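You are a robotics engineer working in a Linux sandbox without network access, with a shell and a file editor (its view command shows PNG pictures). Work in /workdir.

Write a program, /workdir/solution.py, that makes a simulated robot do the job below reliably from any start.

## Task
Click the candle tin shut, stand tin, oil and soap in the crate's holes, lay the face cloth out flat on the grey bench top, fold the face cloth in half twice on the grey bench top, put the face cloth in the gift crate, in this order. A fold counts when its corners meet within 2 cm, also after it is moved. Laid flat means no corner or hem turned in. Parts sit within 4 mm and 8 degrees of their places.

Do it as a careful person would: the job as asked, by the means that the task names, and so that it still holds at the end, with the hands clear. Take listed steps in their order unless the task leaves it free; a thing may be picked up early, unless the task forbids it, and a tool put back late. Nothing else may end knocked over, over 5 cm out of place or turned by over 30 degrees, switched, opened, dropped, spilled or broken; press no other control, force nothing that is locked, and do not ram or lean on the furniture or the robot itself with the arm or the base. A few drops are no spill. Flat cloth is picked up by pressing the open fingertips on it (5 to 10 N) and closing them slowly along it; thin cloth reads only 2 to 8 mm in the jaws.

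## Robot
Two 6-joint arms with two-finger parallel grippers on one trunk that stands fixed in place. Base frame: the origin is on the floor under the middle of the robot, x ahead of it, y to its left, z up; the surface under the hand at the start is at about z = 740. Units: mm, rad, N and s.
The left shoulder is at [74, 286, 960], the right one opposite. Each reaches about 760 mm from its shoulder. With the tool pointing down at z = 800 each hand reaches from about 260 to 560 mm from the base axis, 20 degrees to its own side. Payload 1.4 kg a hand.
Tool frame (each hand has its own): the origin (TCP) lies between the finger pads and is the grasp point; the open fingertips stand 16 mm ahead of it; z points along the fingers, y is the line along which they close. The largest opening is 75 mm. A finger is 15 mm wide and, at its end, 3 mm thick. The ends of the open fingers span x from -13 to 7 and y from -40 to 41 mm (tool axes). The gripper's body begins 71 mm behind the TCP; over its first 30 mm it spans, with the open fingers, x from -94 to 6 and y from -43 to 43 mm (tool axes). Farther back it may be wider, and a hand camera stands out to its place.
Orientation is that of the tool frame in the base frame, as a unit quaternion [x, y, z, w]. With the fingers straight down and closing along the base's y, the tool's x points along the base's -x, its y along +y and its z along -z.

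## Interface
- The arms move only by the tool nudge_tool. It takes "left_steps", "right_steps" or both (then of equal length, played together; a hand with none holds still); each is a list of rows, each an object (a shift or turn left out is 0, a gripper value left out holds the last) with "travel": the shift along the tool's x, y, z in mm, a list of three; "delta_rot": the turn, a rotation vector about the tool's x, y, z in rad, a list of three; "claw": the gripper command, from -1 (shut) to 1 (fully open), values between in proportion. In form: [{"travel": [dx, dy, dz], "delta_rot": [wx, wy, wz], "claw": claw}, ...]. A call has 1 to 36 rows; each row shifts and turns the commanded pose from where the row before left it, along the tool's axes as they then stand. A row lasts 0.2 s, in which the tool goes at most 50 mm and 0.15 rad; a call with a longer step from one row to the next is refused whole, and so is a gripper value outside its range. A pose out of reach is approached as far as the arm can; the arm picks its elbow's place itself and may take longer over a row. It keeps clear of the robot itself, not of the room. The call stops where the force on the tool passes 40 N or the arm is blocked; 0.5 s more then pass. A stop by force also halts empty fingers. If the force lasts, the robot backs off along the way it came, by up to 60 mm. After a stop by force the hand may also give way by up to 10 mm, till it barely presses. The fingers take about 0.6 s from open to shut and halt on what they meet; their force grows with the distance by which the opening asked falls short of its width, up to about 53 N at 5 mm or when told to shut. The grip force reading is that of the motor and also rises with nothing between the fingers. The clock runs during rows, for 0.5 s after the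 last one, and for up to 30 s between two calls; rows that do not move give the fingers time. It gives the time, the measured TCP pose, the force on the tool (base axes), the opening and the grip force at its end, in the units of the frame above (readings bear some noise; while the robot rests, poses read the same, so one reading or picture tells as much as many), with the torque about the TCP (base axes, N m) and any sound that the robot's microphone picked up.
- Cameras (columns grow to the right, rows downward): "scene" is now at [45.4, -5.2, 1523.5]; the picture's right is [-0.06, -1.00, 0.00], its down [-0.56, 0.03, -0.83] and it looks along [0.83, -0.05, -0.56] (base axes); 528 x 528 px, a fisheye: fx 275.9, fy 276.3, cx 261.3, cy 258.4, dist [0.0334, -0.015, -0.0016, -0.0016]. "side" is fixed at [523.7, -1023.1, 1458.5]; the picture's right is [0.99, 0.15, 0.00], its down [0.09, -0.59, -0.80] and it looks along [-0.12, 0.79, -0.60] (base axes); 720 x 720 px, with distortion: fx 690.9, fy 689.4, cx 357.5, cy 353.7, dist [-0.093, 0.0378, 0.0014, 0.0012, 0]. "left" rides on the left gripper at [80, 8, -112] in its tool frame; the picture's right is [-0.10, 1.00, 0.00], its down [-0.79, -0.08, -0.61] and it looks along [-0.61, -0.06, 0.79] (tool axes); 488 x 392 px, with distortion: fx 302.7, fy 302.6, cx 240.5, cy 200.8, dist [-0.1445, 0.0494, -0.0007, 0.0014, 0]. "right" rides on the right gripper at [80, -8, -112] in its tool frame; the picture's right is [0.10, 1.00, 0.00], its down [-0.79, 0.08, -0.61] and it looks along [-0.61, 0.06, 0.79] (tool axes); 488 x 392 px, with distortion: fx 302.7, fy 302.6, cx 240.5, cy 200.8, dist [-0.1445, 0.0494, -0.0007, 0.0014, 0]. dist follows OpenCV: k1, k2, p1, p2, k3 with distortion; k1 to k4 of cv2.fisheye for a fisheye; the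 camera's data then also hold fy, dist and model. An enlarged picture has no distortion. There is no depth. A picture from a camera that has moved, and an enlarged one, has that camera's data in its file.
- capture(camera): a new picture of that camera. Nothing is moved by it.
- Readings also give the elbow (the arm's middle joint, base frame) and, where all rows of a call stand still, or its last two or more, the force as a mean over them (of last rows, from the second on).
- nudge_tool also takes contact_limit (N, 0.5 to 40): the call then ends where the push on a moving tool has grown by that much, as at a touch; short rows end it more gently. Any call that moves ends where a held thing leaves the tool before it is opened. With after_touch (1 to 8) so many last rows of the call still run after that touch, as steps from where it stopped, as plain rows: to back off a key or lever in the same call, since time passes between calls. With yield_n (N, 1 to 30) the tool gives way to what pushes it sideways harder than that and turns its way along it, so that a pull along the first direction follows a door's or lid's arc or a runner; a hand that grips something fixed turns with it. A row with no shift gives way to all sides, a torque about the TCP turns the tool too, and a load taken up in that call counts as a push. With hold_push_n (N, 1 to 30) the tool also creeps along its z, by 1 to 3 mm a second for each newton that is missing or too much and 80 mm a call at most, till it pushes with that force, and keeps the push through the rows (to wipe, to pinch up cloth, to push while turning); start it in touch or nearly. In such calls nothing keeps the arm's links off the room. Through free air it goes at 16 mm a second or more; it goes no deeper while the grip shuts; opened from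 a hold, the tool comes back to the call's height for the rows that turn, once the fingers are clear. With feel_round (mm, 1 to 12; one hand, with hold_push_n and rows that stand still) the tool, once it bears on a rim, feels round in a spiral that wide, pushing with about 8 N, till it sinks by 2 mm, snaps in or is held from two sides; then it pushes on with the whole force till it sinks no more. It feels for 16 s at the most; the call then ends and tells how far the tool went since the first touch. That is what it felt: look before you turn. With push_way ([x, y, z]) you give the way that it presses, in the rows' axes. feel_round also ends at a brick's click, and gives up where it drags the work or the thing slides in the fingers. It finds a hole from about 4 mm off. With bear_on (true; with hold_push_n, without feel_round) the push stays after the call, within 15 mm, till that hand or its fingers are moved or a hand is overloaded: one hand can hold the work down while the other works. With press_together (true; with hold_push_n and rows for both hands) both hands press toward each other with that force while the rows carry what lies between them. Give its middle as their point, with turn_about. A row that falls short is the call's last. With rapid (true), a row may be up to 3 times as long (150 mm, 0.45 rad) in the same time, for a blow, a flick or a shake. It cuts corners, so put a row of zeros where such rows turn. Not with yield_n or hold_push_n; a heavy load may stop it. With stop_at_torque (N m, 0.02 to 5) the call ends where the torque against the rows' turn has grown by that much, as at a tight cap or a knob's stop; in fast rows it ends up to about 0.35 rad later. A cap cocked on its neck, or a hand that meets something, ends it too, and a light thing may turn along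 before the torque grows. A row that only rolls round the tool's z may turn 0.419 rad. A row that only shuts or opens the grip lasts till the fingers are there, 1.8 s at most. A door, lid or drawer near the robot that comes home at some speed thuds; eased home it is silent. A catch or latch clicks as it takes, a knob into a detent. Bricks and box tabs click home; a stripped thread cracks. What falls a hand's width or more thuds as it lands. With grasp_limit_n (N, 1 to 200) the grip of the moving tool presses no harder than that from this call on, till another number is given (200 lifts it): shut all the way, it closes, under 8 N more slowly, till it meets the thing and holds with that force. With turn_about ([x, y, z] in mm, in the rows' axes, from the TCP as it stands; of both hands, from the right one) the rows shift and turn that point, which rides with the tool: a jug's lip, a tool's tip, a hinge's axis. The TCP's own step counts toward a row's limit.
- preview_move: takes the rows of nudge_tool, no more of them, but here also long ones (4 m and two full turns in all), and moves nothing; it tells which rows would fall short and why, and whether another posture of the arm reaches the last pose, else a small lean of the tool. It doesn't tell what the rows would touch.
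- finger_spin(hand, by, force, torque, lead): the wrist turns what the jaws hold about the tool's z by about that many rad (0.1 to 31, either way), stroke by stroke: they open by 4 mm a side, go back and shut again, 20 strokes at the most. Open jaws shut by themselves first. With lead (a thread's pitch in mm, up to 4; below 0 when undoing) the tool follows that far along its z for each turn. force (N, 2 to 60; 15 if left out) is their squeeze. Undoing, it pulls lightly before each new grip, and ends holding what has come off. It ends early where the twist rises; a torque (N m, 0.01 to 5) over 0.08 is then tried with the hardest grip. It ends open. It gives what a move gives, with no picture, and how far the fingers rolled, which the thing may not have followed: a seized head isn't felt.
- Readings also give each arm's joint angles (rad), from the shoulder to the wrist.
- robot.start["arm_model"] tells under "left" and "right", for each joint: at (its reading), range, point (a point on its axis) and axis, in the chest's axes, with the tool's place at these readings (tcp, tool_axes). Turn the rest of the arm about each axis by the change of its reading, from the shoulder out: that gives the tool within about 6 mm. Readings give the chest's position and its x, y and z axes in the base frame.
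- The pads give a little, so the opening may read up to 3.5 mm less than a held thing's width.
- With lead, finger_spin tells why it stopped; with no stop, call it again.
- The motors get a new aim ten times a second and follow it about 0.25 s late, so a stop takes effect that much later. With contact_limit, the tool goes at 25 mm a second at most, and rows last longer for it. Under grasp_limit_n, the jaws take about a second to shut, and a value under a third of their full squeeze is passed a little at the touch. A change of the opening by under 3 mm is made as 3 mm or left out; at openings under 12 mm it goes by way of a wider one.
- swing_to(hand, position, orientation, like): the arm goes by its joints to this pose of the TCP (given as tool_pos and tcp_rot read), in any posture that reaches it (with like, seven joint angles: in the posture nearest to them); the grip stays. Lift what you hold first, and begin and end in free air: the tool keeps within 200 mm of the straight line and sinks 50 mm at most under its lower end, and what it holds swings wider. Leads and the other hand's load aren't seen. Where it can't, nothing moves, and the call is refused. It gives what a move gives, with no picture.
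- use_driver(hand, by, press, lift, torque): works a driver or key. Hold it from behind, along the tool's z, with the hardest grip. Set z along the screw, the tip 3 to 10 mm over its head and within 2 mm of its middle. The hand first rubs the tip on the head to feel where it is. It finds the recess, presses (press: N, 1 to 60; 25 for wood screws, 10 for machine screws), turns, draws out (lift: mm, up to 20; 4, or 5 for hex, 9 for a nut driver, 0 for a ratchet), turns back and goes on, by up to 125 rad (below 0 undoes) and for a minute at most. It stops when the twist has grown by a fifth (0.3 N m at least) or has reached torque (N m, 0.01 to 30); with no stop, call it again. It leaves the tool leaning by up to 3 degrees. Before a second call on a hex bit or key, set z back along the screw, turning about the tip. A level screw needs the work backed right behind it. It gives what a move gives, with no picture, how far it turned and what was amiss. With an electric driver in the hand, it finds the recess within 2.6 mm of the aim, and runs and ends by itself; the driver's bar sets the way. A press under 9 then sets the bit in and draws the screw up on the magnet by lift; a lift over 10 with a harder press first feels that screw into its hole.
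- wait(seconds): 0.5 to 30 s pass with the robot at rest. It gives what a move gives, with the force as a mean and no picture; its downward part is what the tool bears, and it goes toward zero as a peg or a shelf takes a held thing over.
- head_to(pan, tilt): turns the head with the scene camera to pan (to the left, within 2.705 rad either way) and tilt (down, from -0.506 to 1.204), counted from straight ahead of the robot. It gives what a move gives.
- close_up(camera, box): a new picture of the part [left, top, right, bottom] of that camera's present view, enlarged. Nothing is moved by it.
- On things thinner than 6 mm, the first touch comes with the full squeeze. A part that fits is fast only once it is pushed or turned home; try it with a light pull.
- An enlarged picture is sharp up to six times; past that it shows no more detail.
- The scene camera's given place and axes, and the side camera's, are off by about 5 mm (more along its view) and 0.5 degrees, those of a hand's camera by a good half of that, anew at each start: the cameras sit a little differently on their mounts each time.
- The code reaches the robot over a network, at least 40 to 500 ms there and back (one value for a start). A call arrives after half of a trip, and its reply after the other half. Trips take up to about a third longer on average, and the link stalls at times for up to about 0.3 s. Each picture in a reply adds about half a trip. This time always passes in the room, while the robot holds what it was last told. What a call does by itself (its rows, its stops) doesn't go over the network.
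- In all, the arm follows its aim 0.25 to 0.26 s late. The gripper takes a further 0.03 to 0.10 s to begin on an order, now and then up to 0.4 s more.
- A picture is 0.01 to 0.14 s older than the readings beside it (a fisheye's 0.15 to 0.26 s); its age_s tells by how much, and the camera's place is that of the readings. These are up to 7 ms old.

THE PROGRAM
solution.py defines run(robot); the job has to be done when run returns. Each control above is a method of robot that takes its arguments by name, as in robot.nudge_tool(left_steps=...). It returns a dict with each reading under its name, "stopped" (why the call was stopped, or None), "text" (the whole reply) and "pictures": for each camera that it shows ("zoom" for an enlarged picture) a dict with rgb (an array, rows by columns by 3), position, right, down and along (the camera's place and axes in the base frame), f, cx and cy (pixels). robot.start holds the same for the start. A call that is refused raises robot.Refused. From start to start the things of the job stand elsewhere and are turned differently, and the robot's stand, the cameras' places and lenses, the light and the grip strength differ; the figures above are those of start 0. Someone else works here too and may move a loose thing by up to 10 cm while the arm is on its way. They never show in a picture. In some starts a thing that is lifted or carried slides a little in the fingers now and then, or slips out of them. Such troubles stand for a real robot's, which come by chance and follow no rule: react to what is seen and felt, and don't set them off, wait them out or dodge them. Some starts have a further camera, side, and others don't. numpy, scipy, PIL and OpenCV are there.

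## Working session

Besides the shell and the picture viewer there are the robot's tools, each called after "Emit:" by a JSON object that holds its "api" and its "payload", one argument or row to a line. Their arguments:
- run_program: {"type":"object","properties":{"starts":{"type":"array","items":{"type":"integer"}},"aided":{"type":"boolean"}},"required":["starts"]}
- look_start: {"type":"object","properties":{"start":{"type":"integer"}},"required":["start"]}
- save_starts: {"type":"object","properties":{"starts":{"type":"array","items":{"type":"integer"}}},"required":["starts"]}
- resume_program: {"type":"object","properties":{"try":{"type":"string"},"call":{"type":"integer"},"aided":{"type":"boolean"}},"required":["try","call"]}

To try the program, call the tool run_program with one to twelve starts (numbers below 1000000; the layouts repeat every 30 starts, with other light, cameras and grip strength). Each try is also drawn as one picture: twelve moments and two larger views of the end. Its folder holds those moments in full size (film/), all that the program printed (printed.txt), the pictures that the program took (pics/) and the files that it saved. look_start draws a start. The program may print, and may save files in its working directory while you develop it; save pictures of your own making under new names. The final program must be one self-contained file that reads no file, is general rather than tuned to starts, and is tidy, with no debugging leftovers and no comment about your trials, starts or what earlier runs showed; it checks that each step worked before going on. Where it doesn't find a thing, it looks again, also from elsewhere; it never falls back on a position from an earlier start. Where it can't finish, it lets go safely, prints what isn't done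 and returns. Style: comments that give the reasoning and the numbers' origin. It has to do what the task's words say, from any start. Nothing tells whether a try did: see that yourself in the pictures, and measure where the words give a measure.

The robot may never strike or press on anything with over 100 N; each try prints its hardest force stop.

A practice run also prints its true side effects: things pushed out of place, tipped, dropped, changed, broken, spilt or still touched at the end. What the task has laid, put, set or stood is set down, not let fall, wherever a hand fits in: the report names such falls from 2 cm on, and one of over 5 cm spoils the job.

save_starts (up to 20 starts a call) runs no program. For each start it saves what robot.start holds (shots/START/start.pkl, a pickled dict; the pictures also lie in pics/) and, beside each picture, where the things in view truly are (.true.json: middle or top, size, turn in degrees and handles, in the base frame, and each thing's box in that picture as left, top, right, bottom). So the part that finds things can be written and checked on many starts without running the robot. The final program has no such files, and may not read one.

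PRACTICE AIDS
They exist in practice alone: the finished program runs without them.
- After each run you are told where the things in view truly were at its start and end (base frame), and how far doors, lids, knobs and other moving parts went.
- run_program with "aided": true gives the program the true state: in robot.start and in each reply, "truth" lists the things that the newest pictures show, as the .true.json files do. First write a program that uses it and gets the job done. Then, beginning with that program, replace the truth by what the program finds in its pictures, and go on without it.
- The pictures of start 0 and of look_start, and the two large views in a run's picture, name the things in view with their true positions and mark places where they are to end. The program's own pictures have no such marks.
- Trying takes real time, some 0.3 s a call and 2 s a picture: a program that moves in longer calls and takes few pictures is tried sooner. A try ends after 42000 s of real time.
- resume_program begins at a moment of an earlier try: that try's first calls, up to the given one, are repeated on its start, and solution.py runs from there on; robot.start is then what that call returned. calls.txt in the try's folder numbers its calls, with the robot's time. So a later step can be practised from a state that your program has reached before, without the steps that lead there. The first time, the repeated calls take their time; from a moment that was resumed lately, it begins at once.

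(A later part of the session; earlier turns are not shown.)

```bash
cd /workdir; ls runs/045_start110/pics | grep png | sed -n 20,90p | tr '\n' ' '; cat dev/mon.py; cat dev/a2.py; cat dev/a3.py; cat dev/common.py
```

```text
043_right.png 044_zoom.png 048_right.png 049_zoom.png 052_right.png 053_zoom.png 057_right.png 058_zoom.png 063_zoom.png 064_scene.png 065_zoom.png 066_scene.png 067_zoom.png 068_zoom.png 069_zoom.png 070_zoom.png 074_zoom.png 083_zoom.png 087_zoom.png 088_zoom.png 100_zoom.png 101_scene.png 104_zoom.png 113_zoom.png 116_zoom.png 117_zoom.png 121_zoom.png 127_zoom.png 131_zoom.png 132_scene.png 135_zoom.png 143_zoom.png 149_zoom.png 150_scene.png 151_zoom.png 155_zoom.png 163_zoom.png 166_zoom.png 174_zoom.png 175_scene.png 176_zoom.png 179_zoom.png 188_zoom.png 189_scene.png 190_zoom.png 193_zoom.png 203_zoom.png 204_scene.png 205_zoom.png 206_scene.png 207_zoom.png 219_zoom.png 220_scene.png 223_zoom.png 229_zoom.png 230_scene.png 233_zoom.png 239_zoom.png 240_scene.png 241_scene.png 242_zoom.png 253_zoom.png 254_scene.png 257_zoom.png 263_zoom.png 264_scene.png 267_zoom.png 273_zoom.png 274_scene.png 277_zoom.png 283_zoom.png import sys,cv2,numpy as np
fs=sys.argv[3:]; cols=int(sys.argv[1]); s=int(sys.argv[2])
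ims=[]
for f in fs:
    i=cv2.imread(f); k=s/max(i.shape[:2]); i=cv2.resize(i,None,fx=k,fy=k,interpolation=cv2.INTER_AREA if k<1 else cv2.INTER_CUBIC); o=np.zeros((s,s,3),np.uint8); o[:i.shape[0],:i.shape[1]]=i[:s,:s]
    cv2.putText(o,'/'.join(f.split('/')[-3::2])[-30:],(3,13),0,.42,(0,255,255),1); ims.append(o)
ims+=[np.zeros_like(ims[0])]*(-len(ims)%cols)
cv2.imwrite('/workdir/dev/m1.png',np.vstack([np.hstack(ims[i:i+cols]) for i in range(0,len(ims),cols)]))
def mark(rig,tag,**kw):
    DEBUG['marks']=DEBUG.get('marks',0)+1; checkpoint(rig,'%s%d'%(tag,DEBUG['marks']),idx=DEBUG.get('idx'),**kw)
def wrapped(name,after):
    f=globals()[name]
    def g(rig,*a):
        r=f(rig,*a); after(rig,r); return r
    globals()[name]=g
def seen1(rig,corners):
    ia,ib,ic,id_=DEBUG['idx']; C=true_corners(rig)
    if len(C): log('SEEN1',ints(corners-C[[ic,ib,ia,id_],:2]))
    mark(rig,'half',corners=corners)
wrapped('survey',lambda rig,r:mark(rig,'cal')); wrapped('fill_crate',lambda rig,r:(mark(rig,'filled'),log('FILLED',wall())))
wrapped('lay_flat',lambda rig,r:mark(rig,'flat')); wrapped('fold_once',seen1); wrapped('fold_again',lambda rig,r:mark(rig,'quarter',stack=tuple(r[0])))
wrapped('stow',lambda rig,r:mark(rig,'stowed',stack=tuple(r))); wrapped('make_room',lambda rig,r:(DEBUG.pop('frame',0),log('CYCLE',wall())))
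_fo=fold_once
def fold_once(rig,o):
    try: return _fo(rig,o)
    finally: trace(rig,'after')
_pack=pack_cloth
def pack_cloth(rig):
    try:
        _pack(rig); C=true_corners(rig)[:,:2]; log('ACCEPTED',norm(C[:,None]-C).max() if len(C) else -1,wall())
    except Timeout: log('TIMEOUT')
    DEBUG['wall']+=1500
DEBUG['wall']=7200; DEBUG['side']=1
_log=log
def log(*a):
    _log(*a)
    if a[0]=='trouble' and isinstance(a[1],str):
        DEBUG['bugs']=DEBUG.get('bugs',0)+1
        if DEBUG['bugs']>=3: DEBUG['wall']=0
def run(robot):
    DEBUG['wall']=2400
    rig=Rig(robot); survey(rig); look_round(rig, loose_things(rig)); k=variant('topple')
    with rig.attempt(): move_thing(rig, OIL, at_height([400, 150*np.sign(rig.places[OIL][1,3])], 0))
    look_round(rig, loose_things(rig)); p=rig.places[OIL][:3,3]; way=k*1.05+.2; d=at_height(heading(way),0)
    arm=min(rig.arms,key=lambda a:norm(p-arm_base(a.side))); R=tool(bearing(p-arm_base(arm.side)),0.1)
    tip=lambda s,up=0: pose(p+s*d+(OIL.height-16+up)*UP-FINGERTIP*R[:,2],R)
    rig.travel({arm:tip(-35,50)},0.); rig.move({arm:[tip(-35),tip(45),tip(45,60)]},12); del rig.places[OIL]
    log('TOPPLED',k,wall())
    for _ in range(7):
        with rig.attempt():
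            missing=look_round(rig,loose_things(rig)); t=true_thing(rig.truth,'bottle')
            log('STATE',[m.name for m in missing],fmt(rig.places[OIL]) if OIL in rig.places else None,{a:b for a,b in (t or {}).items() if a in('centre','size','yaw','tilt','axis')})
            if is_seated(rig,OIL): print('SEATED',wall()); return
            stand_in_hole(rig,OIL)
        budget()
    print('FAILED')
def place_items(rig):
    G=gauge(rig)
    for n,th in (('candle tin',OPEN_TIN),('bottle',OIL),('cube',SOAP),('lid',LID)):
        t=true_thing(rig.start['truth'],n)
        if t: rig.places[th]=G@standing(t['centre'],np.radians(t['yaw']))
def cp(rig,tag,**kw): rig.park(); rig.note(rig.robot.wait(seconds=.5)); gauge(rig); checkpoint(rig,tag,tc=DEBUG['tc'],**kw)
```

```bash
cd /workdir; p=runs/045_start110/pics; python3 dev/mon.py 4 400 $p/100_zoom.png $p/101_scene.png $p/104_zoom.png $p/113_zoom.png $p/116_zoom.png $p/117_zoom.png $p/121_zoom.png $p/127_zoom.png $p/131_zoom.png $p/132_scene.png $p/135_zoom.png $p/143_zoom.png $p/149_zoom.png $p/151_zoom.png $p/155_zoom.png $p/163_zoom.png; sed -n 60,84p runs/045_start110/calls.txt | tr '\n' ';'
```

```text
60 83.6 s wait;61 84.0 s close_up;62 85.5 s nudge_tool;63 87.3 s nudge_tool;64 88.3 s nudge_tool;65 90.3 s nudge_tool;66 91.9 s nudge_tool;67 93.4 s wait;68 93.7 s close_up;69 99.1 s nudge_tool;70 100.5 s wait;71 100.9 s close_up;72 101.5 s close_up;73 103.6 s nudge_tool;74 110.7 s nudge_tool;75 113.5 s nudge_tool;76 115.8 s nudge_tool;77 117.3 s nudge_tool;78 119.1 s nudge_tool;79 122.2 s nudge_tool;80 123.6 s wait;81 124.0 s close_up;82 124.7 s capture;83 128.2 s nudge_tool;84 129.7 s wait;
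```

View /workdir/dev/m1.png

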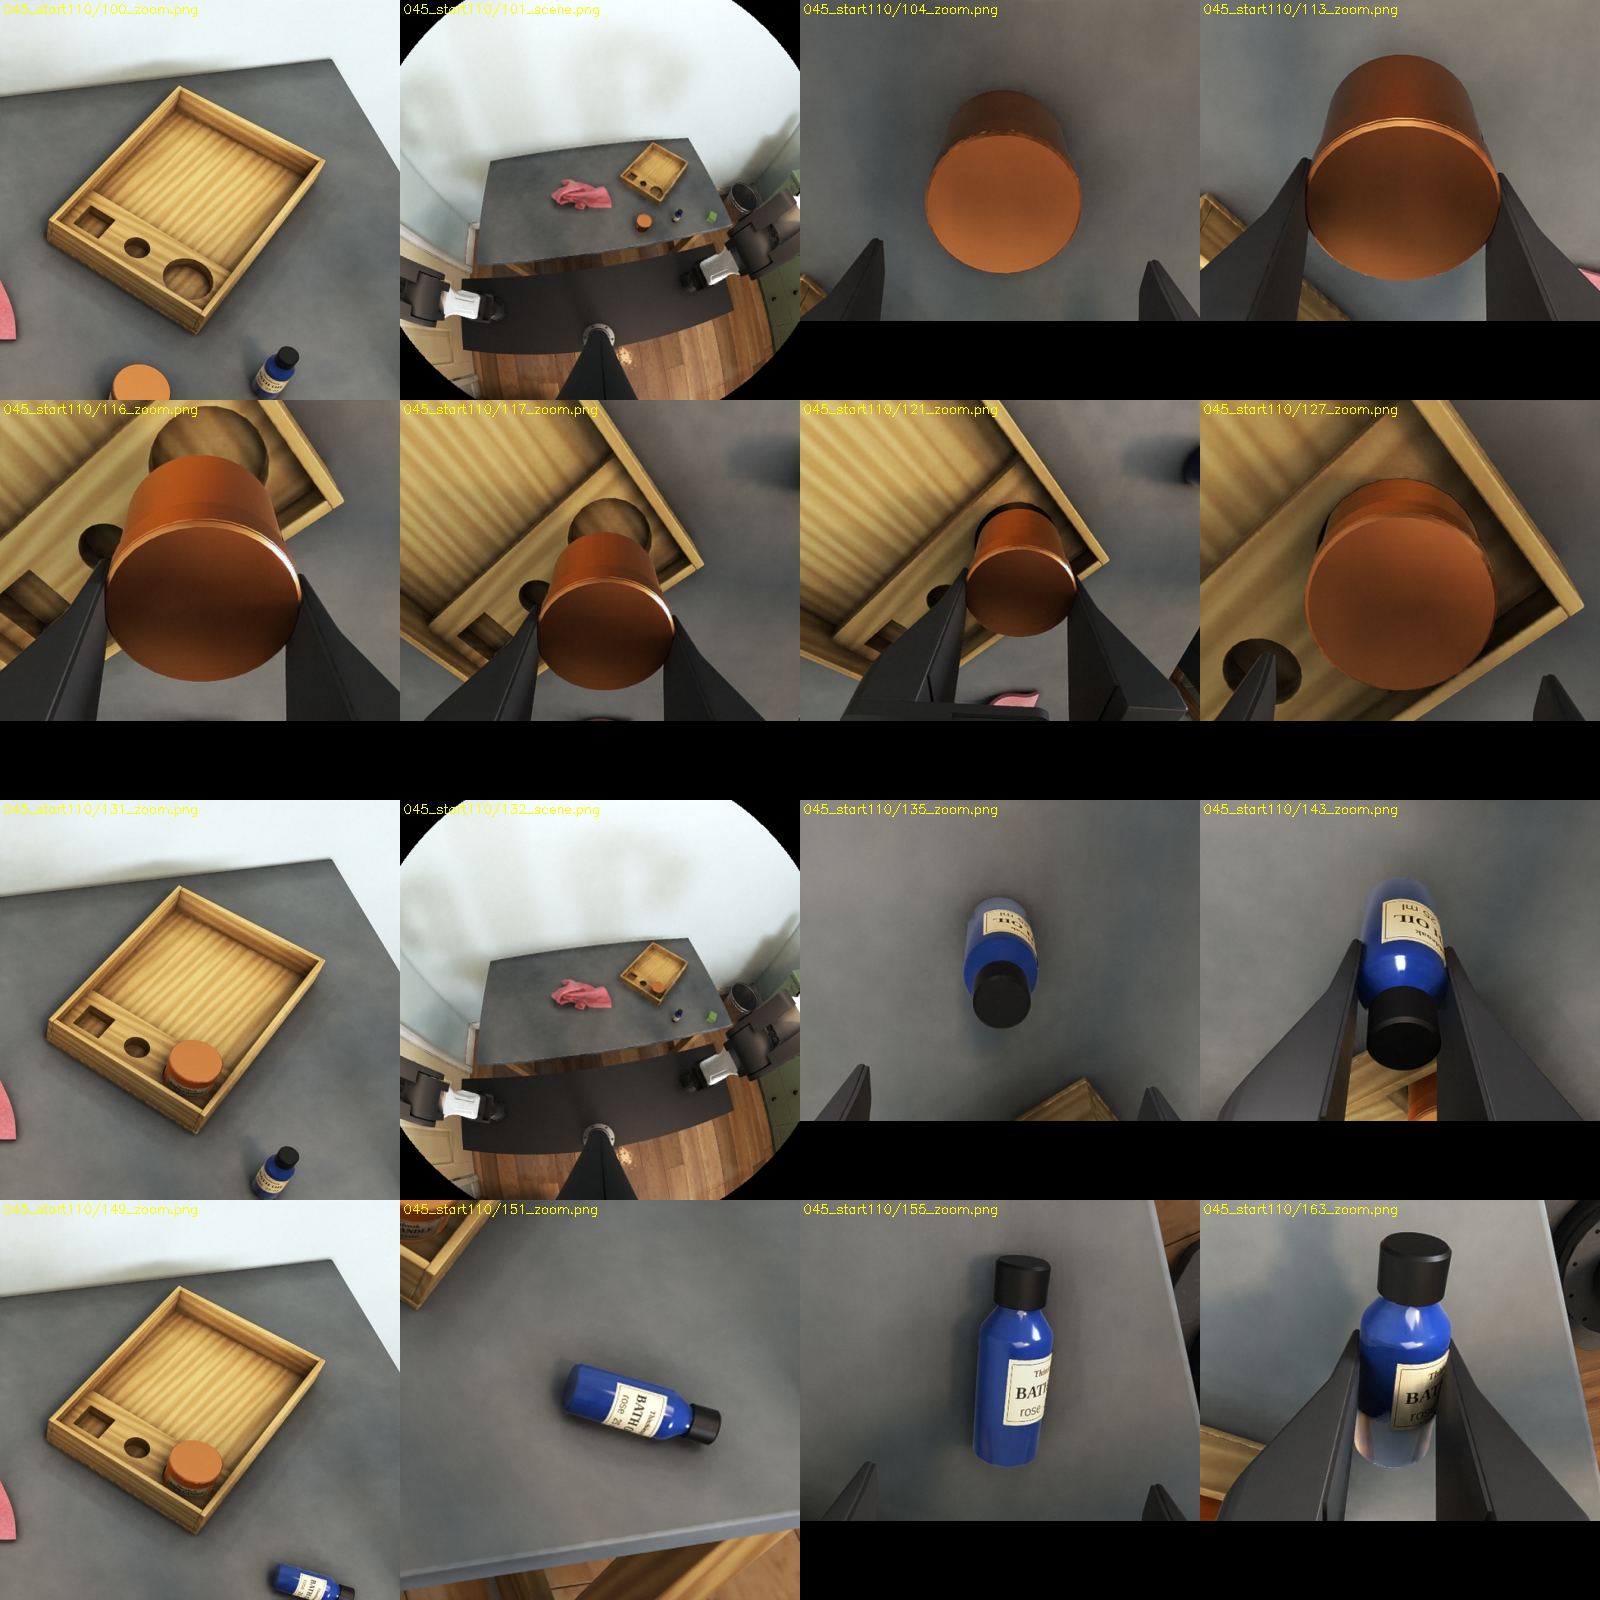

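```bash
cd /workdir; p=runs/045_start110/pics; python3 dev/mon.py 4 400 $p/166_zoom.png $p/175_scene.png $p/176_zoom.png $p/179_zoom.png $p/189_scene.png $p/190_zoom.png $p/193_zoom.png $p/204_scene.png $p/205_zoom.png $p/207_zoom.png $p/220_scene.png $p/223_zoom.png $p/233_zoom.png $p/257_zoom.png $p/267_zoom.png $p/277_zoom.png; sed -n 135,230p runs/045_start110/calls.txt | sed 's/ s / /; s/nudge_tool/N/' | tr '\n' ';'; cat $p/179_zoom.json
```

```text
135 217.0 close_up;136 219.7 N;137 221.1 wait;138 221.4 close_up;139 223.7 N;140 226.0 N;141 227.5 N;142 229.7 N;143 235.6 N;144 237.0 wait;145 237.4 close_up;146 238.3 capture;147 238.9 close_up;148 243.1 N;149 244.6 wait;150 244.9 close_up;151 246.7 N;152 249.8 N;153 251.3 N;154 253.0 N;155 254.8 N;156 258.4 N;157 259.8 wait;158 260.1 close_up;159 261.0 capture;160 261.6 close_up;161 269.2 N;162 270.6 wait;163 270.9 close_up;164 272.7 N;165 275.6 N;166 276.7 N;167 278.7 N;168 280.2 N;169 281.9 N;170 285.4 N;171 286.9 wait;172 287.2 close_up;173 288.0 capture;174 288.7 close_up;175 289.5 capture;176 290.1 close_up;177 297.0 N;178 298.8 N;179 306.9 N;180 308.8 N;181 316.8 N;182 323.7 N;183 328.1 N;184 333.7 N;185 335.1 wait;186 335.4 close_up;187 336.4 capture;188 340.4 N;189 341.9 wait;190 342.2 close_up;191 343.9 N;192 345.8 N;193 347.3 N;194 350.6 N;195 352.1 wait;196 352.5 close_up;197 353.5 capture;198 357.6 N;199 359.1 wait;200 359.4 close_up;201 361.0 N;202 363.0 N;203 364.5 N;204 367.8 N;205 369.2 wait;206 369.6 close_up;207 370.3 capture;208 370.9 capture;209 371.5 close_up;210 378.9 N;211 380.7 N;212 384.8 N;213 386.6 N;214 394.7 N;215 401.6 N;216 405.4 N;217 410.9 N;218 412.3 wait;219 412.6 close_up;220 413.5 capture;221 417.7 N;222 419.1 wait;223 419.4 close_up;224 421.4 N;225 423.3 N;226 424.8 N;227 428.1 N;228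 429.6 wait;229 429.9 close_up;230 430.8 capture;{"position": [367.8, -211.8, 972.6], "right": [0.9116, 0.4086, 0.045], "down": [0.4006, -0.9076, 0.1262], "along": [0.0924, -0.097, -0.991], "f": 671.2, "cx": 247.3, "cy": 410.6, "age_s": 0.019}
```

View /workdir/dev/m1.png

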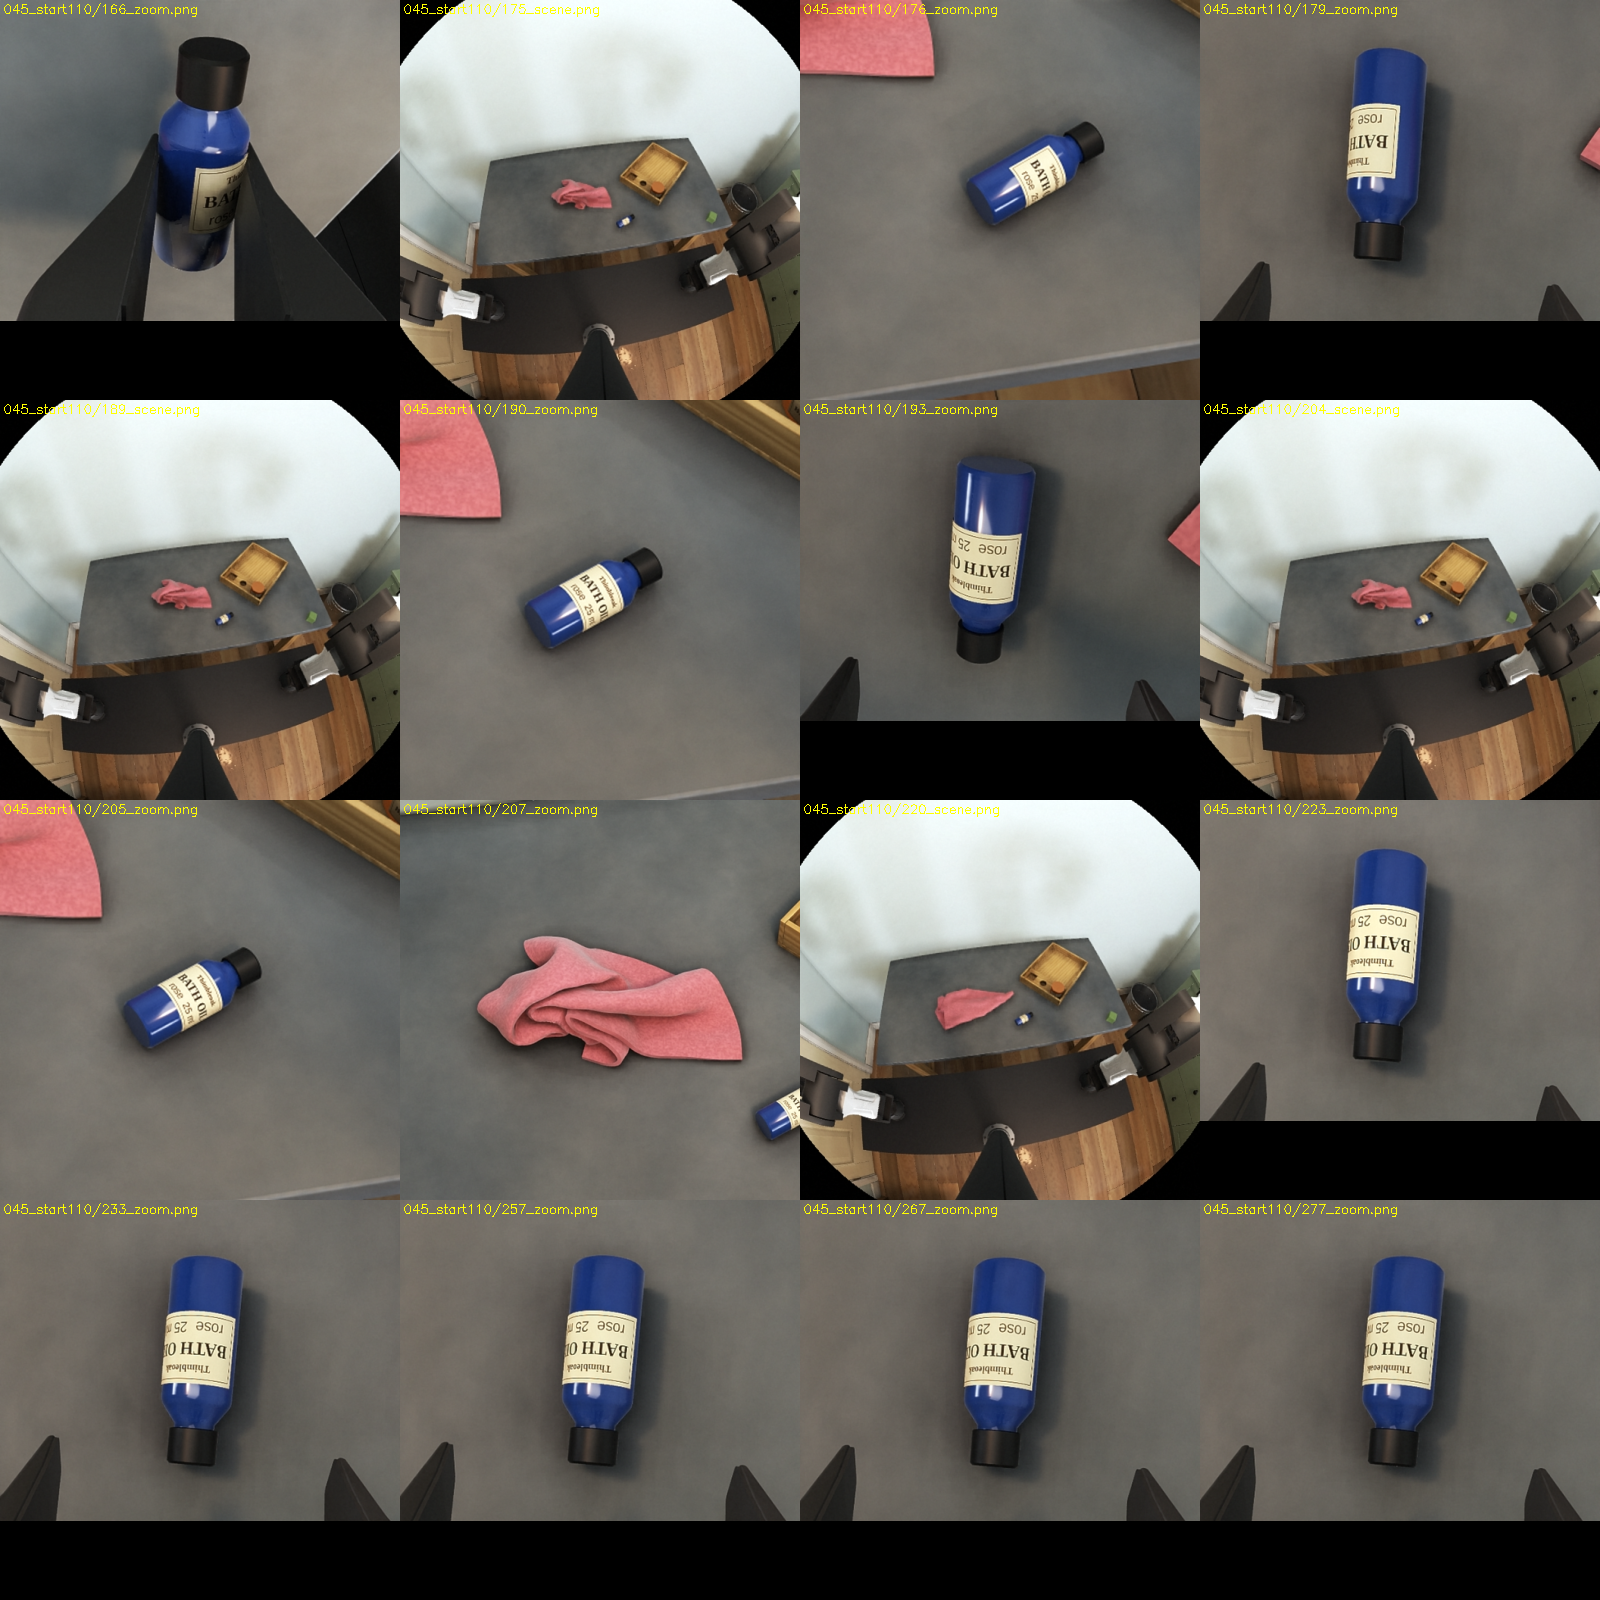

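```bash
cd /workdir; cat src/15_things.py; cat src/30_robot.py
```

```text
# ------------------------------------------------------------------ things

def ring(radius, z, at=(0, 0), n=48):
    return at_height(at + radius * heading(np.arange(n) * 2 * np.pi / n), z)


def rectangle(half_x, half_y, z, at=(0, 0)):
    return at_height(at + np.array([(-1, -1), (1, -1), (1, 1), (-1, 1)]) * (half_x, half_y), z)


def rounded_cube(size, r):
    grid = np.stack(np.meshgrid(*[(0, 0.4, 1)] * 3), -1).reshape(-1, 3)[1:]
    corner = size / 2 - r + r * unit(grid)
    return np.vstack([corner * (a, b, c) for a in (-1, 1) for b in (-1, 1) for c in (-1, 1)]) + UP * size / 2


def along_loop(corners, spacing):
    """Evenly spaced points on a closed polygon, and its direction at each."""
    sides = np.roll(corners, -1, 0) - corners
    ends = np.cumsum(norm(sides))
    n = max(int(ends[-1] / spacing), 8)
    at = (np.arange(n) + 0.5) * ends[-1] / n
    i = np.searchsorted(ends, at)
    return corners[i] + sides[i] - unit(sides[i]) * (ends[i] - at)[:, None], unit(sides[i])


class Thing:
    """A rigid thing; its frame is at the middle of its foot. `hulls` are its convex pieces, which
    make its outline in a picture, and `lines` the closed edges that may show within that outline."""

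    def __init__(self, name, colour, hulls, lines=(), square=False, glass=False):
        self.name, self.colour, self.hulls, self.lines = name, colour, hulls, lines
        self.square, self.glass = square, glass
        corners = np.vstack(hulls)
        self.radius, self.height = corners[:, 0].max(), corners[:, 2].max()
        self.middle = UP * self.height / 2

    def bodies(self, T):
        return [apply(T, hull) for hull in self.hulls]

    def solids(self, T):
        r = self.radius
        if self.square:
            return [solid(T, (-r, r), (-r, r), (0, self.height))]
        if lean_of(T) > 0.6:
            return [solid(standing(T[:2, 3], bearing(T[:2, 2]), T[2, 3]), (0, self.height), (-r, r), (-r, r))]
        return [solid(T, z=(0, self.height), radius=r)]

    def spheres(self):
        reach = self.radius * (1.3 if self.square else 1.0) - 3
        centres = np.vstack([ring(reach, z, n=12) for z in (3, self.height / 2, self.height - 3)])
        return np.c_[centres, np.full(len(centres), 3.0)]


class Crate(Thing):
    """The crate's x points from the cloth's bay to the block with the holes."""
    X, Y, RIM, WALL, FLOOR = 142.0, 102.0, 40.0, 6.0, 5.0
    BLOCK_X, BLOCK_TOP = 60.0, 22.0

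    def __init__(self):
        x, y, w, top = self.X, self.Y, self.WALL, self.BLOCK_TOP
        block = rectangle((x - w - self.BLOCK_X) / 2, y - w, top, ((x - w + self.BLOCK_X) / 2, 0))
        lines = [rectangle(x, y, self.RIM), rectangle(x - w, y - w, self.RIM), block,
                 ring(27.75, top, HOLES["tin"]), ring(14.75, top, HOLES["oil"]),
                 rectangle(17.8, 17.8, top, HOLES["soap"])]
        super().__init__("crate", "wood", [np.vstack([rectangle(x, y, 0), lines[0]])], lines)

    def solids(self, T):
        x, y, w, high = self.X, self.Y, self.WALL, (0, self.RIM)
        return [solid(T, (-x, x), (-y, y), (0, self.FLOOR)),
                solid(T, (self.BLOCK_X, x), (-y, y), (0, self.BLOCK_TOP)),
                solid(T, (-x, w - x), (-y, y), high), solid(T, (x - w, x), (-y, y), high),
                solid(T, (-x, x), (-y, w - y), high), solid(T, (-x, x), (y - w, y), high)]


# All sizes, and the holes' places in the crate's frame, were measured in enlarged pictures.
# The holes leave 0.75 mm all round each thing.
HOLES = {"tin": np.array([98.0, 60.0]), "oil": np.array([98.0, -7.0]), "soap": np.array([98.0, -66.0])}
CRATE = Crate()
BAY = np.array([(CRATE.BLOCK_X - CRATE.X + CRATE.WALL) / 2, 0.0, CRATE.FLOOR])
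BAY_SIZE = np.array([CRATE.BLOCK_X + CRATE.X - CRATE.WALL, 2 * (CRATE.Y - CRATE.WALL)])
LID_SEAT = 40.0                     # the height of the lid's rim on the shut tin
TIN_BODY = np.vstack([ring(26.1, 0), ring(26.85, 0.8), ring(26.85, 40.3)])
LID_SKIN = np.vstack([ring(27.7, 0), ring(27.7, 12.1), ring(26.8, 13.0)])
LID = Thing("lid", "copper", [LID_SKIN])
OPEN_TIN = Thing("open tin", "copper", [TIN_BODY, np.vstack([ring(25.8, 40), ring(25.8, 49.5)])], [ring(23.85, 50)])
TIN = Thing("tin", "copper", [TIN_BODY, LID_SKIN + UP * LID_SEAT])
OIL = Thing("oil", "blue", [np.vstack([ring(12.8, 0), ring(13.8, 1), ring(13.8, 51), ring(8.3, 60)]),
                            np.vstack([ring(9.65, 62), ring(9.65, 75.1), ring(8.8, 76)])], glass=True)
SOAP = Thing("soap", "green", [rounded_cube(34, 2.1)], square=True)
BENCH = np.array([265.0, 540.0])    # half its depth and length; its frame's x points to the wall
BENCH_TOP = Thing("bench", "grey", [rectangle(*BENCH, 0)])


# --------------------------------------------------------------- the robot
ROW_TRAVEL, ROW_TURN, CALL_ROWS = 44.0, 0.135, 36       # a little under a row's limits
CLEARANCE = 22.0                                        # kept from everything on the way


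def slight(x):
    """The pose made of a small shift x[:3] and turn x[3:]."""
    return pose(x[..., :3], rotmat(x[..., 3:]))


def slightness(T):
    return np.concatenate([T[..., :3, 3], rotvec(T[..., :3, :3])], -1)


def between(A, B, n):
    """n poses in a straight line from A (left out) to B."""
    s = np.arange(1, n + 1)[:, None] / n
    return pose(A[:3, 3] + s * (B - A)[:3, 3], A[:3, :3] @ rotmat(s * rotvec(A[:3, :3].T @ B[:3, :3])))


def rows_needed(A, B, step):
    return np.maximum(norm((B - A)[..., :3, 3]) / step,
                      norm(rotvec(np.swapaxes(A[..., :3, :3], -1, -2) @ B[..., :3, :3])) / ROW_TURN)


def claw_for(opening):
    return float(np.clip(2 * opening / WIDE_OPEN - 1, -1, 1))


class Arm:
    """What an arm's motors read and where it truly is. The two differ by `errors`: an offset of
    each joint (6), a shift of the arm's foot (3) and a shift and turn of its camera (6)."""

    def __init__(self, name, side, start):
        self.name, self.side, self.errors = name, side, np.zeros(15)
        self.note(start)
        self.lens = start["pictures"][name]
        self.given_mount = inv(self.read) @ camera_pose(self.lens)
        self.held, self.grip = None, None       # a thing in the fingers, and its pose in the tool frame
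        self.balks, self.limits = 0, []         # calls in a row that fell short, and the joint angles where any did

    def note(self, reply):
        self.read = pose(reply[self.name + "_tool_pos"], Rotation.from_quat(reply[self.name + "_tcp_rot"]).as_matrix())
        self.opening, self.force = reply[self.name + "_grip_width"], np.array(reply[self.name + "_force"])

    def true(self, read, errors):
        return shifted(forward(self.side, inverse(self.side, read) + errors[:6])[-1], errors[6:9])

    def joints(self, T):
        """The readings at which the TCP is truly at T."""
        return inverse(self.side, shifted(T, -self.errors[6:9])) - self.errors[:6]

    def at_joints(self, q):
        return shifted(forward(self.side, q + self.errors[:6])[-1], self.errors[6:9])

    @property
    def T(self):
        return self.true(self.read, self.errors)

    @property
    def mount(self):
        return self.given_mount @ slight(self.errors[9:])

    @property
    def rest(self):
        """Beside the robot, where the arm hides nothing from the head camera."""
        way = 1.4 * self.side
        return pose(arm_base(self.side) + at_height(200 * heading(way), 40), tool(way, 0.1))

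    def slack(self, T):
        """How far (rad) the joints stay at T from their stops, and from postures at which the arm
        has fallen short; below zero it is out of reach."""
        q = self.joints(T)
        stops = np.minimum(q - JOINT_RANGE[:, 0], JOINT_RANGE[:, 1] - q).min(-1)
        return np.min([stops] + [2 * (abs(q - limit).max(-1) - 0.15) for limit in self.limits], 0)

    def leeway(self, T):
        """How far (mm) the hand is at T from where the robot would halt it. It goes by its readings."""
        return gap(moved_spheres(forward(self.side, self.joints(T))[-1], HAND_BULK * (1, self.side, 1, 1)), KEEP_OUT)

    def hand(self, opening=None):
        """Spheres that cover the hand and what it holds, in the tool frame."""
        spheres = hand_spheres(self.side, self.opening if opening is None else opening)
        return np.vstack([spheres, moved_spheres(self.grip, self.held.spheres())]) if self.held else spheres

    def links(self, T):
        return link_spheres(self.side, shifted(T, -self.errors[6:9])) + np.r_[self.errors[6:9], 0]

    def body(self, T, opening=None):
        return np.concatenate([self.links(T), moved_spheres(T, self.hand(opening))], -2)


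class Rig:
    """The robot, and what it knows of the room: the bench, and the places of the things on it."""

    def __init__(self, robot):
        self.robot = robot
        self.arms = [Arm("left", 1, robot.start), Arm("right", -1, robot.start)]
        self.head_error, self.head_picture = np.zeros(6), None
        self.bench, self.places, self.cloth = None, {}, []
        self.real_corners = []                  # where the folded cloth's free corners were last seen
        self.lid_on, self.tin_shut, self.heard = False, False, ""
        self.crate_home = None                  # where the crate stood before it was slid
        self.chance = np.random.default_rng(0)  # varies choices, so that a move that fails isn't just repeated
        self.trouble = None                     # what went wrong in the last attempt at something
        self.moved = False                      # whether an arm has moved since the last pause
        self.time = 0.0
        self.truth, self.start = robot.start.get("truth"), robot.start  #D
        DEBUG["rig"] = self  #D

    def other(self, arm):
        return self.arms[arm is self.arms[0]]

    def note(self, reply):
        for arm in self.arms:
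            arm.note(reply)
        self.heard += str(reply.get("heard", ""))
        self.time = reply["time_s"]
        self.reply, self.truth = reply, reply.get("truth")  #D
        return reply

    @contextmanager
    def attempt(self):
        """Notes whatever goes wrong within, so that the caller's loop can look again and go on."""
        try:
            yield
            self.trouble = None
        except Exception as trouble:
            self.trouble = trouble
            log("trouble", trouble if isinstance(trouble, Trouble) else traceback.format_exc())  #D

    # Pictures

    def picture(self, camera, box=None):
        """A picture is older than its readings, and a stretched arm arrives late: so the arms come to rest first."""
        if self.moved:
            self.note(self.robot.wait(seconds=0.6))
            self.moved = False
        if box is None:
            reply = self.robot.capture(camera=camera)
        else:
            reply = self.robot.close_up(camera=camera, box=[float(b) for b in box])
        self.truth = reply.get("truth")  #D
        return reply["pictures"][camera if box is None else "zoom"]

    def head_view(self, picture):
        return View(picture, camera_pose(picture) @ slight(self.head_error), self.bench)

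    def overview(self):
        self.head_picture = self.picture("scene")
        return self.head_view(self.head_picture)

    def close_view(self, point, half):
        """The head camera's enlarged picture of `half` mm all round a point."""
        return self.head_view(self.picture("scene", self.head_view(self.head_picture).box(point, half)))

    def hand_view(self, arm, box=None):
        picture = self.picture(arm.name, box)
        arm.read = camera_pose(picture) @ inv(arm.given_mount)
        return View(picture, arm.T @ arm.mount, self.bench, [apply(arm.T, h) for h in hand_hulls(arm.opening)])

    def hand_close_view(self, arm, point, half):
        """A hand camera's enlarged picture of `half` mm all round a point."""
        return self.hand_view(arm, View(arm.lens, arm.T @ arm.mount).box(point, half))

    # Room

    def furniture(self):
        x, y = BENCH
        return [solid(self.bench, (-x, x), (-y, y), (-60, 0)), self.wall()]

    def wall(self):
        """It stands right behind the bench."""
        return solid(self.bench, (BENCH[0], 900), (-2000, 2000), (-700, 900))

    def things(self, but=()):
        return [s for thing, T in self.places.items() if thing not in but for s in thing.solids(T)]

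    def room(self, arm, T, opening=None, beside=None, solids=None):
        """The least gap that an arm, with its TCP at T, keeps from the room (or the given solids),
        the robot's body and the other arm (whose TCP is at `beside`)."""
        body, other = arm.body(T, opening), self.other(arm)
        solids = self.furniture() + self.things() + self.cloth if solids is None else solids
        gaps = [gap(body, solids), gap(body[..., 4:, :], OWN_BODY), arm.leeway(T),
                gap_between(body[..., :3, :], body[..., 12:, :]),
                apart(arm, T, other, other.T if beside is None else beside, opening)]
        return np.min(gaps, 0)

    # Motion

    def play(self, tracks, claws=None, **options):
        """Takes each hand through its true poses, one a row. Tells whether the robot stopped early."""
        steps, self.moved = {}, True
        for arm, track in tracks.items():
            aims = np.concatenate([arm.read[None], forward(arm.side, arm.joints(np.asarray(track)))[-1]])
            moves = inv(aims[:-1]) @ aims[1:]
            steps[arm.name + "_steps"] = rows = [
                {"travel": m[:3, 3].tolist(), "delta_rot": rotvec(m[:3, :3]).tolist()} for m in moves]
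            for row, claw in zip(rows, [] if claws is None else claws):
                if claw is not None:
                    row["claw"] = float(claw)
        for first in range(0, len(rows), CALL_ROWS):
            reply = self.note(self.robot.nudge_tool(
                **{key: value[first:first + CALL_ROWS] for key, value in steps.items()}, **options))
            for arm in tracks:
                arm.balks = (arm.balks + 1) * any(key.startswith(arm.name + " hand out of reach") for key in reply)
                arm.limits += [arm.joints(arm.T)] * (arm.balks > 0)
            if reply["stopped"] or any(arm.balks for arm in tracks):
                log("   stop:", (reply["stopped"] or "")[:90], [(a.name, a.balks, fmt(a.T), reply[a.name + "_joint angles"], self.room(a, a.T)) for a in tracks])  #D
                return True
        return False

    def move(self, goals, step=ROW_TRAVEL, opening=None, rest=0, **options):
        """Takes each hand in straight lines through its goal or list of goals, `step` mm a row,
        and lets it rest for so many rows. Tells whether the robot stopped early."""
        ways = {arm: np.concatenate([arm.T[None], np.reshape(goal, (-1, 4, 4))]) for arm, goal in goals.items()}
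        counts = np.ceil(np.max([rows_needed(w[:-1], w[1:], step) for w in ways.values()], 0) + 1e-6).astype(int)
        tracks = {arm: np.concatenate([between(A, B, n) for A, B, n in zip(w, w[1:], counts)] + [w[-1:]] * rest)
                  for arm, w in ways.items()}
        return self.play(tracks, [None if opening is None else claw_for(opening)], **options)

    def still(self, arms, claws, **options):
        """Rows that only work the fingers, or push."""
        rows = [{} if claw is None else {"claw": float(claw)} for claw in claws]
        return self.note(self.robot.nudge_tool(**{arm.name + "_steps": rows for arm in arms}, **options))

    def swing(self, arm, T):
        """Goes to a pose by the joints, into the usual posture, with no regard for the room."""
        self.note(self.robot.swing_to(hand=arm.name, position=T[:3, 3].tolist(),
                                      orientation=Rotation.from_matrix(T[:3, :3]).as_quat().tolist(),
                                      like=np.insert(arm.joints(T), 2, 0.0).tolist()))
        self.moved = True

    def unjam(self, arm):
        """An arm that keeps falling short may be caught in another posture: it is swung up and out of that."""
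        self.move({arm: shifted(arm.T, UP * 60)}, 20)
        way, arm.balks = bearing(arm.T[:3, 3] - arm_base(arm.side)), 0
        self.swing(arm, pose(arm_base(arm.side) + at_height(350 * heading(way), 0), tool(way)))

    def route(self, arm, start, goal, opening, beside):
        """Joint angles that lead to a goal, clear of everything; the shortest of straight, raised,
        drawn-in and random ways, or None. Near its ends a way may be as tight as they are."""
        ends = np.array([start, goal])
        low, high = JOINT_RANGE.T
        q0, q1 = arm.joints(ends)
        rng = np.random.default_rng(0)

        def near(T, up, inward=0.0, aside=0.0):
            way = turn(2, bearing(T[:3, 3] - arm_base(arm.side))) @ (-inward, aside, up)
            return np.clip(arm.joints(shifted(T, way)), low + 0.05, high - 0.05)

        offsets = [(0, 0), (40, 0), (90, 0), (150, 0), (30, 80), (90, 150)]
        ways = [[q0, near(start, *a), near(goal, *b), q1] for a, b in product(offsets, offsets)]
        for k in range(240):
            a, b = (near(T, rng.uniform(0, 110), *rng.normal((50, 0), 70) * (k > 80)) for T in ends)
            via = a + (b - a) * rng.uniform(0.2, 0.8) + rng.normal(0, 0.3, 6) + (0, -0.3, 0.2 * (k > 80), 0, 0, 0)
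            ways.append([q0, a, np.clip(via, low + 0.05, high - 0.05), b, q1])
        tight = np.minimum(self.room(arm, ends, opening, beside), CLEARANCE) - 2
        fallback, shortfall = None, CLEARANCE / 2
        for way in sorted(ways, key=lambda w: norm(np.diff(w, axis=0) * (3, 3, 2, 1, 1, 1)).sum()):
            fine = np.vstack([np.linspace(a, b, int(abs(b - a).max() / 0.02) + 2) for a, b in zip(way, way[1:])])
            T = arm.at_joints(fine[::2])
            wanted = (tight[:, None] + 0.3 * norm(T[:, :3, 3] - ends[:, None, :3, 3])).min(0)
            room = self.room(arm, T, opening, beside)
            short = (np.minimum(wanted, CLEARANCE) - room).max()
            if short <= 0:
                return fine
            if short < shortfall and room.min() >= min(tight.min(), CLEARANCE / 2):
                fallback, shortfall = fine, short
        return fallback

    def timed(self, arm, q, rows=0, step=ROW_TRAVEL):
        """One pose a row along joint angles, over at least so many rows."""
        T = arm.at_joints(q)
        gone = np.r_[0, np.cumsum(rows_needed(T[:-1], T[1:], step) + 1e-9)]
        at = np.linspace(0, gone[-1], max(rows, int(gone[-1]) + 1) + 1)[1:]
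        return arm.at_joints(np.stack([np.interp(at, gone, column) for column in q.T], -1))

    def together(self, goals, opening, step):
        """Tracks on which both hands go to their goals at once, or None."""
        ways = {arm: self.route(arm, arm.T, T, opening, self.other(arm).rest) for arm, T in goals.items()}
        if any(q is None for q in ways.values()):
            return None
        rows = max(len(self.timed(arm, q, 0, step)) for arm, q in ways.items())
        (a, A), (b, B) = tracks = [(arm, self.timed(arm, q, rows, step)) for arm, q in ways.items()]
        gaps = apart(a, np.r_[a.T[None], A], b, np.r_[b.T[None], B], opening)
        return [dict(tracks)] if gaps.min() > min(CLEARANCE, gaps[0] - 3, gaps[-1] - 3) else None

    def in_turn(self, legs, opening, step):
        """Tracks for a list of (arm, goal), one after the other, or None."""
        at, batches = {arm: arm.T for arm in self.arms}, []
        for arm, goal in legs:
            other = self.other(arm)
            if apart(arm, goal, other, at[other], opening) < 3:
                return None
            q = self.route(arm, at[arm], goal, opening, at[other])
            if q is None:
                return None
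            at[arm] = goal
            batches.append({arm: self.timed(arm, q, 0, step)})
        return batches

    def travel(self, goals, opening=None, step=ROW_TRAVEL):
        """Takes hands to their goals through free air: together where they keep apart, else in
        turn, and with a hand that is in the way sent to its rest first."""
        for arm in self.arms:
            if arm.balks > 1:
                self.unjam(arm)
        goals = {arm: T for arm, T in goals.items() if rows_needed(arm.T, T, step) > 0.3 or opening is not None}
        if not goals:
            return
        width = max([arm.opening for arm in goals] + [opening or 0])
        orders = [list(legs) for legs in permutations(goals.items())]
        orders += [[(self.other(legs[0][0]), self.other(legs[0][0]).rest)] + legs for legs in orders]
        batches = self.together(goals, width, step) if len(goals) == 2 else None
        for legs in orders:
            batches = batches or self.in_turn(legs, width, step)
        if not batches:
            raise Trouble("no clear way for the arms")
        for tracks in batches:
            if self.play(tracks, [claw_for(opening)] if opening is not None and set(tracks) <= set(goals) else None):
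                raise Trouble("an arm was stopped on its way")

    def park(self, *arms):
        """Near full stretch the force reading can stop an arm in free air, so this is tried again."""
        goals = {arm: arm.rest for arm in arms or self.arms}
        for _ in range(2):
            with suppress(Trouble):
                return self.travel(goals)
        self.travel(goals)


def apart(a, A, b, B, opening=None):
    """The gap between two arms with their TCPs at A and B. Their links count as 25 mm thicker,
    since the robot itself halts arms that come near each other."""
    def body(arm, T, hand):
        return np.concatenate([arm.links(T) + (0, 0, 0, 12.5), moved_spheres(T, hand)], -2)

    shape = np.broadcast_shapes(A.shape, B.shape)
    A, B = (np.broadcast_to(T, shape).reshape(-1, 4, 4) for T in (A, B))
    rough = np.array([(-15, 0, -35, 95), (-50, 0, -100, 75), (65, 0, -118, 48)])
    gaps = gap_between(body(a, A, rough), body(b, B, rough))
    for i in np.nonzero(gaps < CLEARANCE)[0]:
        gaps[i] = gap_between(body(a, A[i], a.hand(opening)), body(b, B[i], b.hand(opening)))
    return gaps.reshape(shape[:-2])
```

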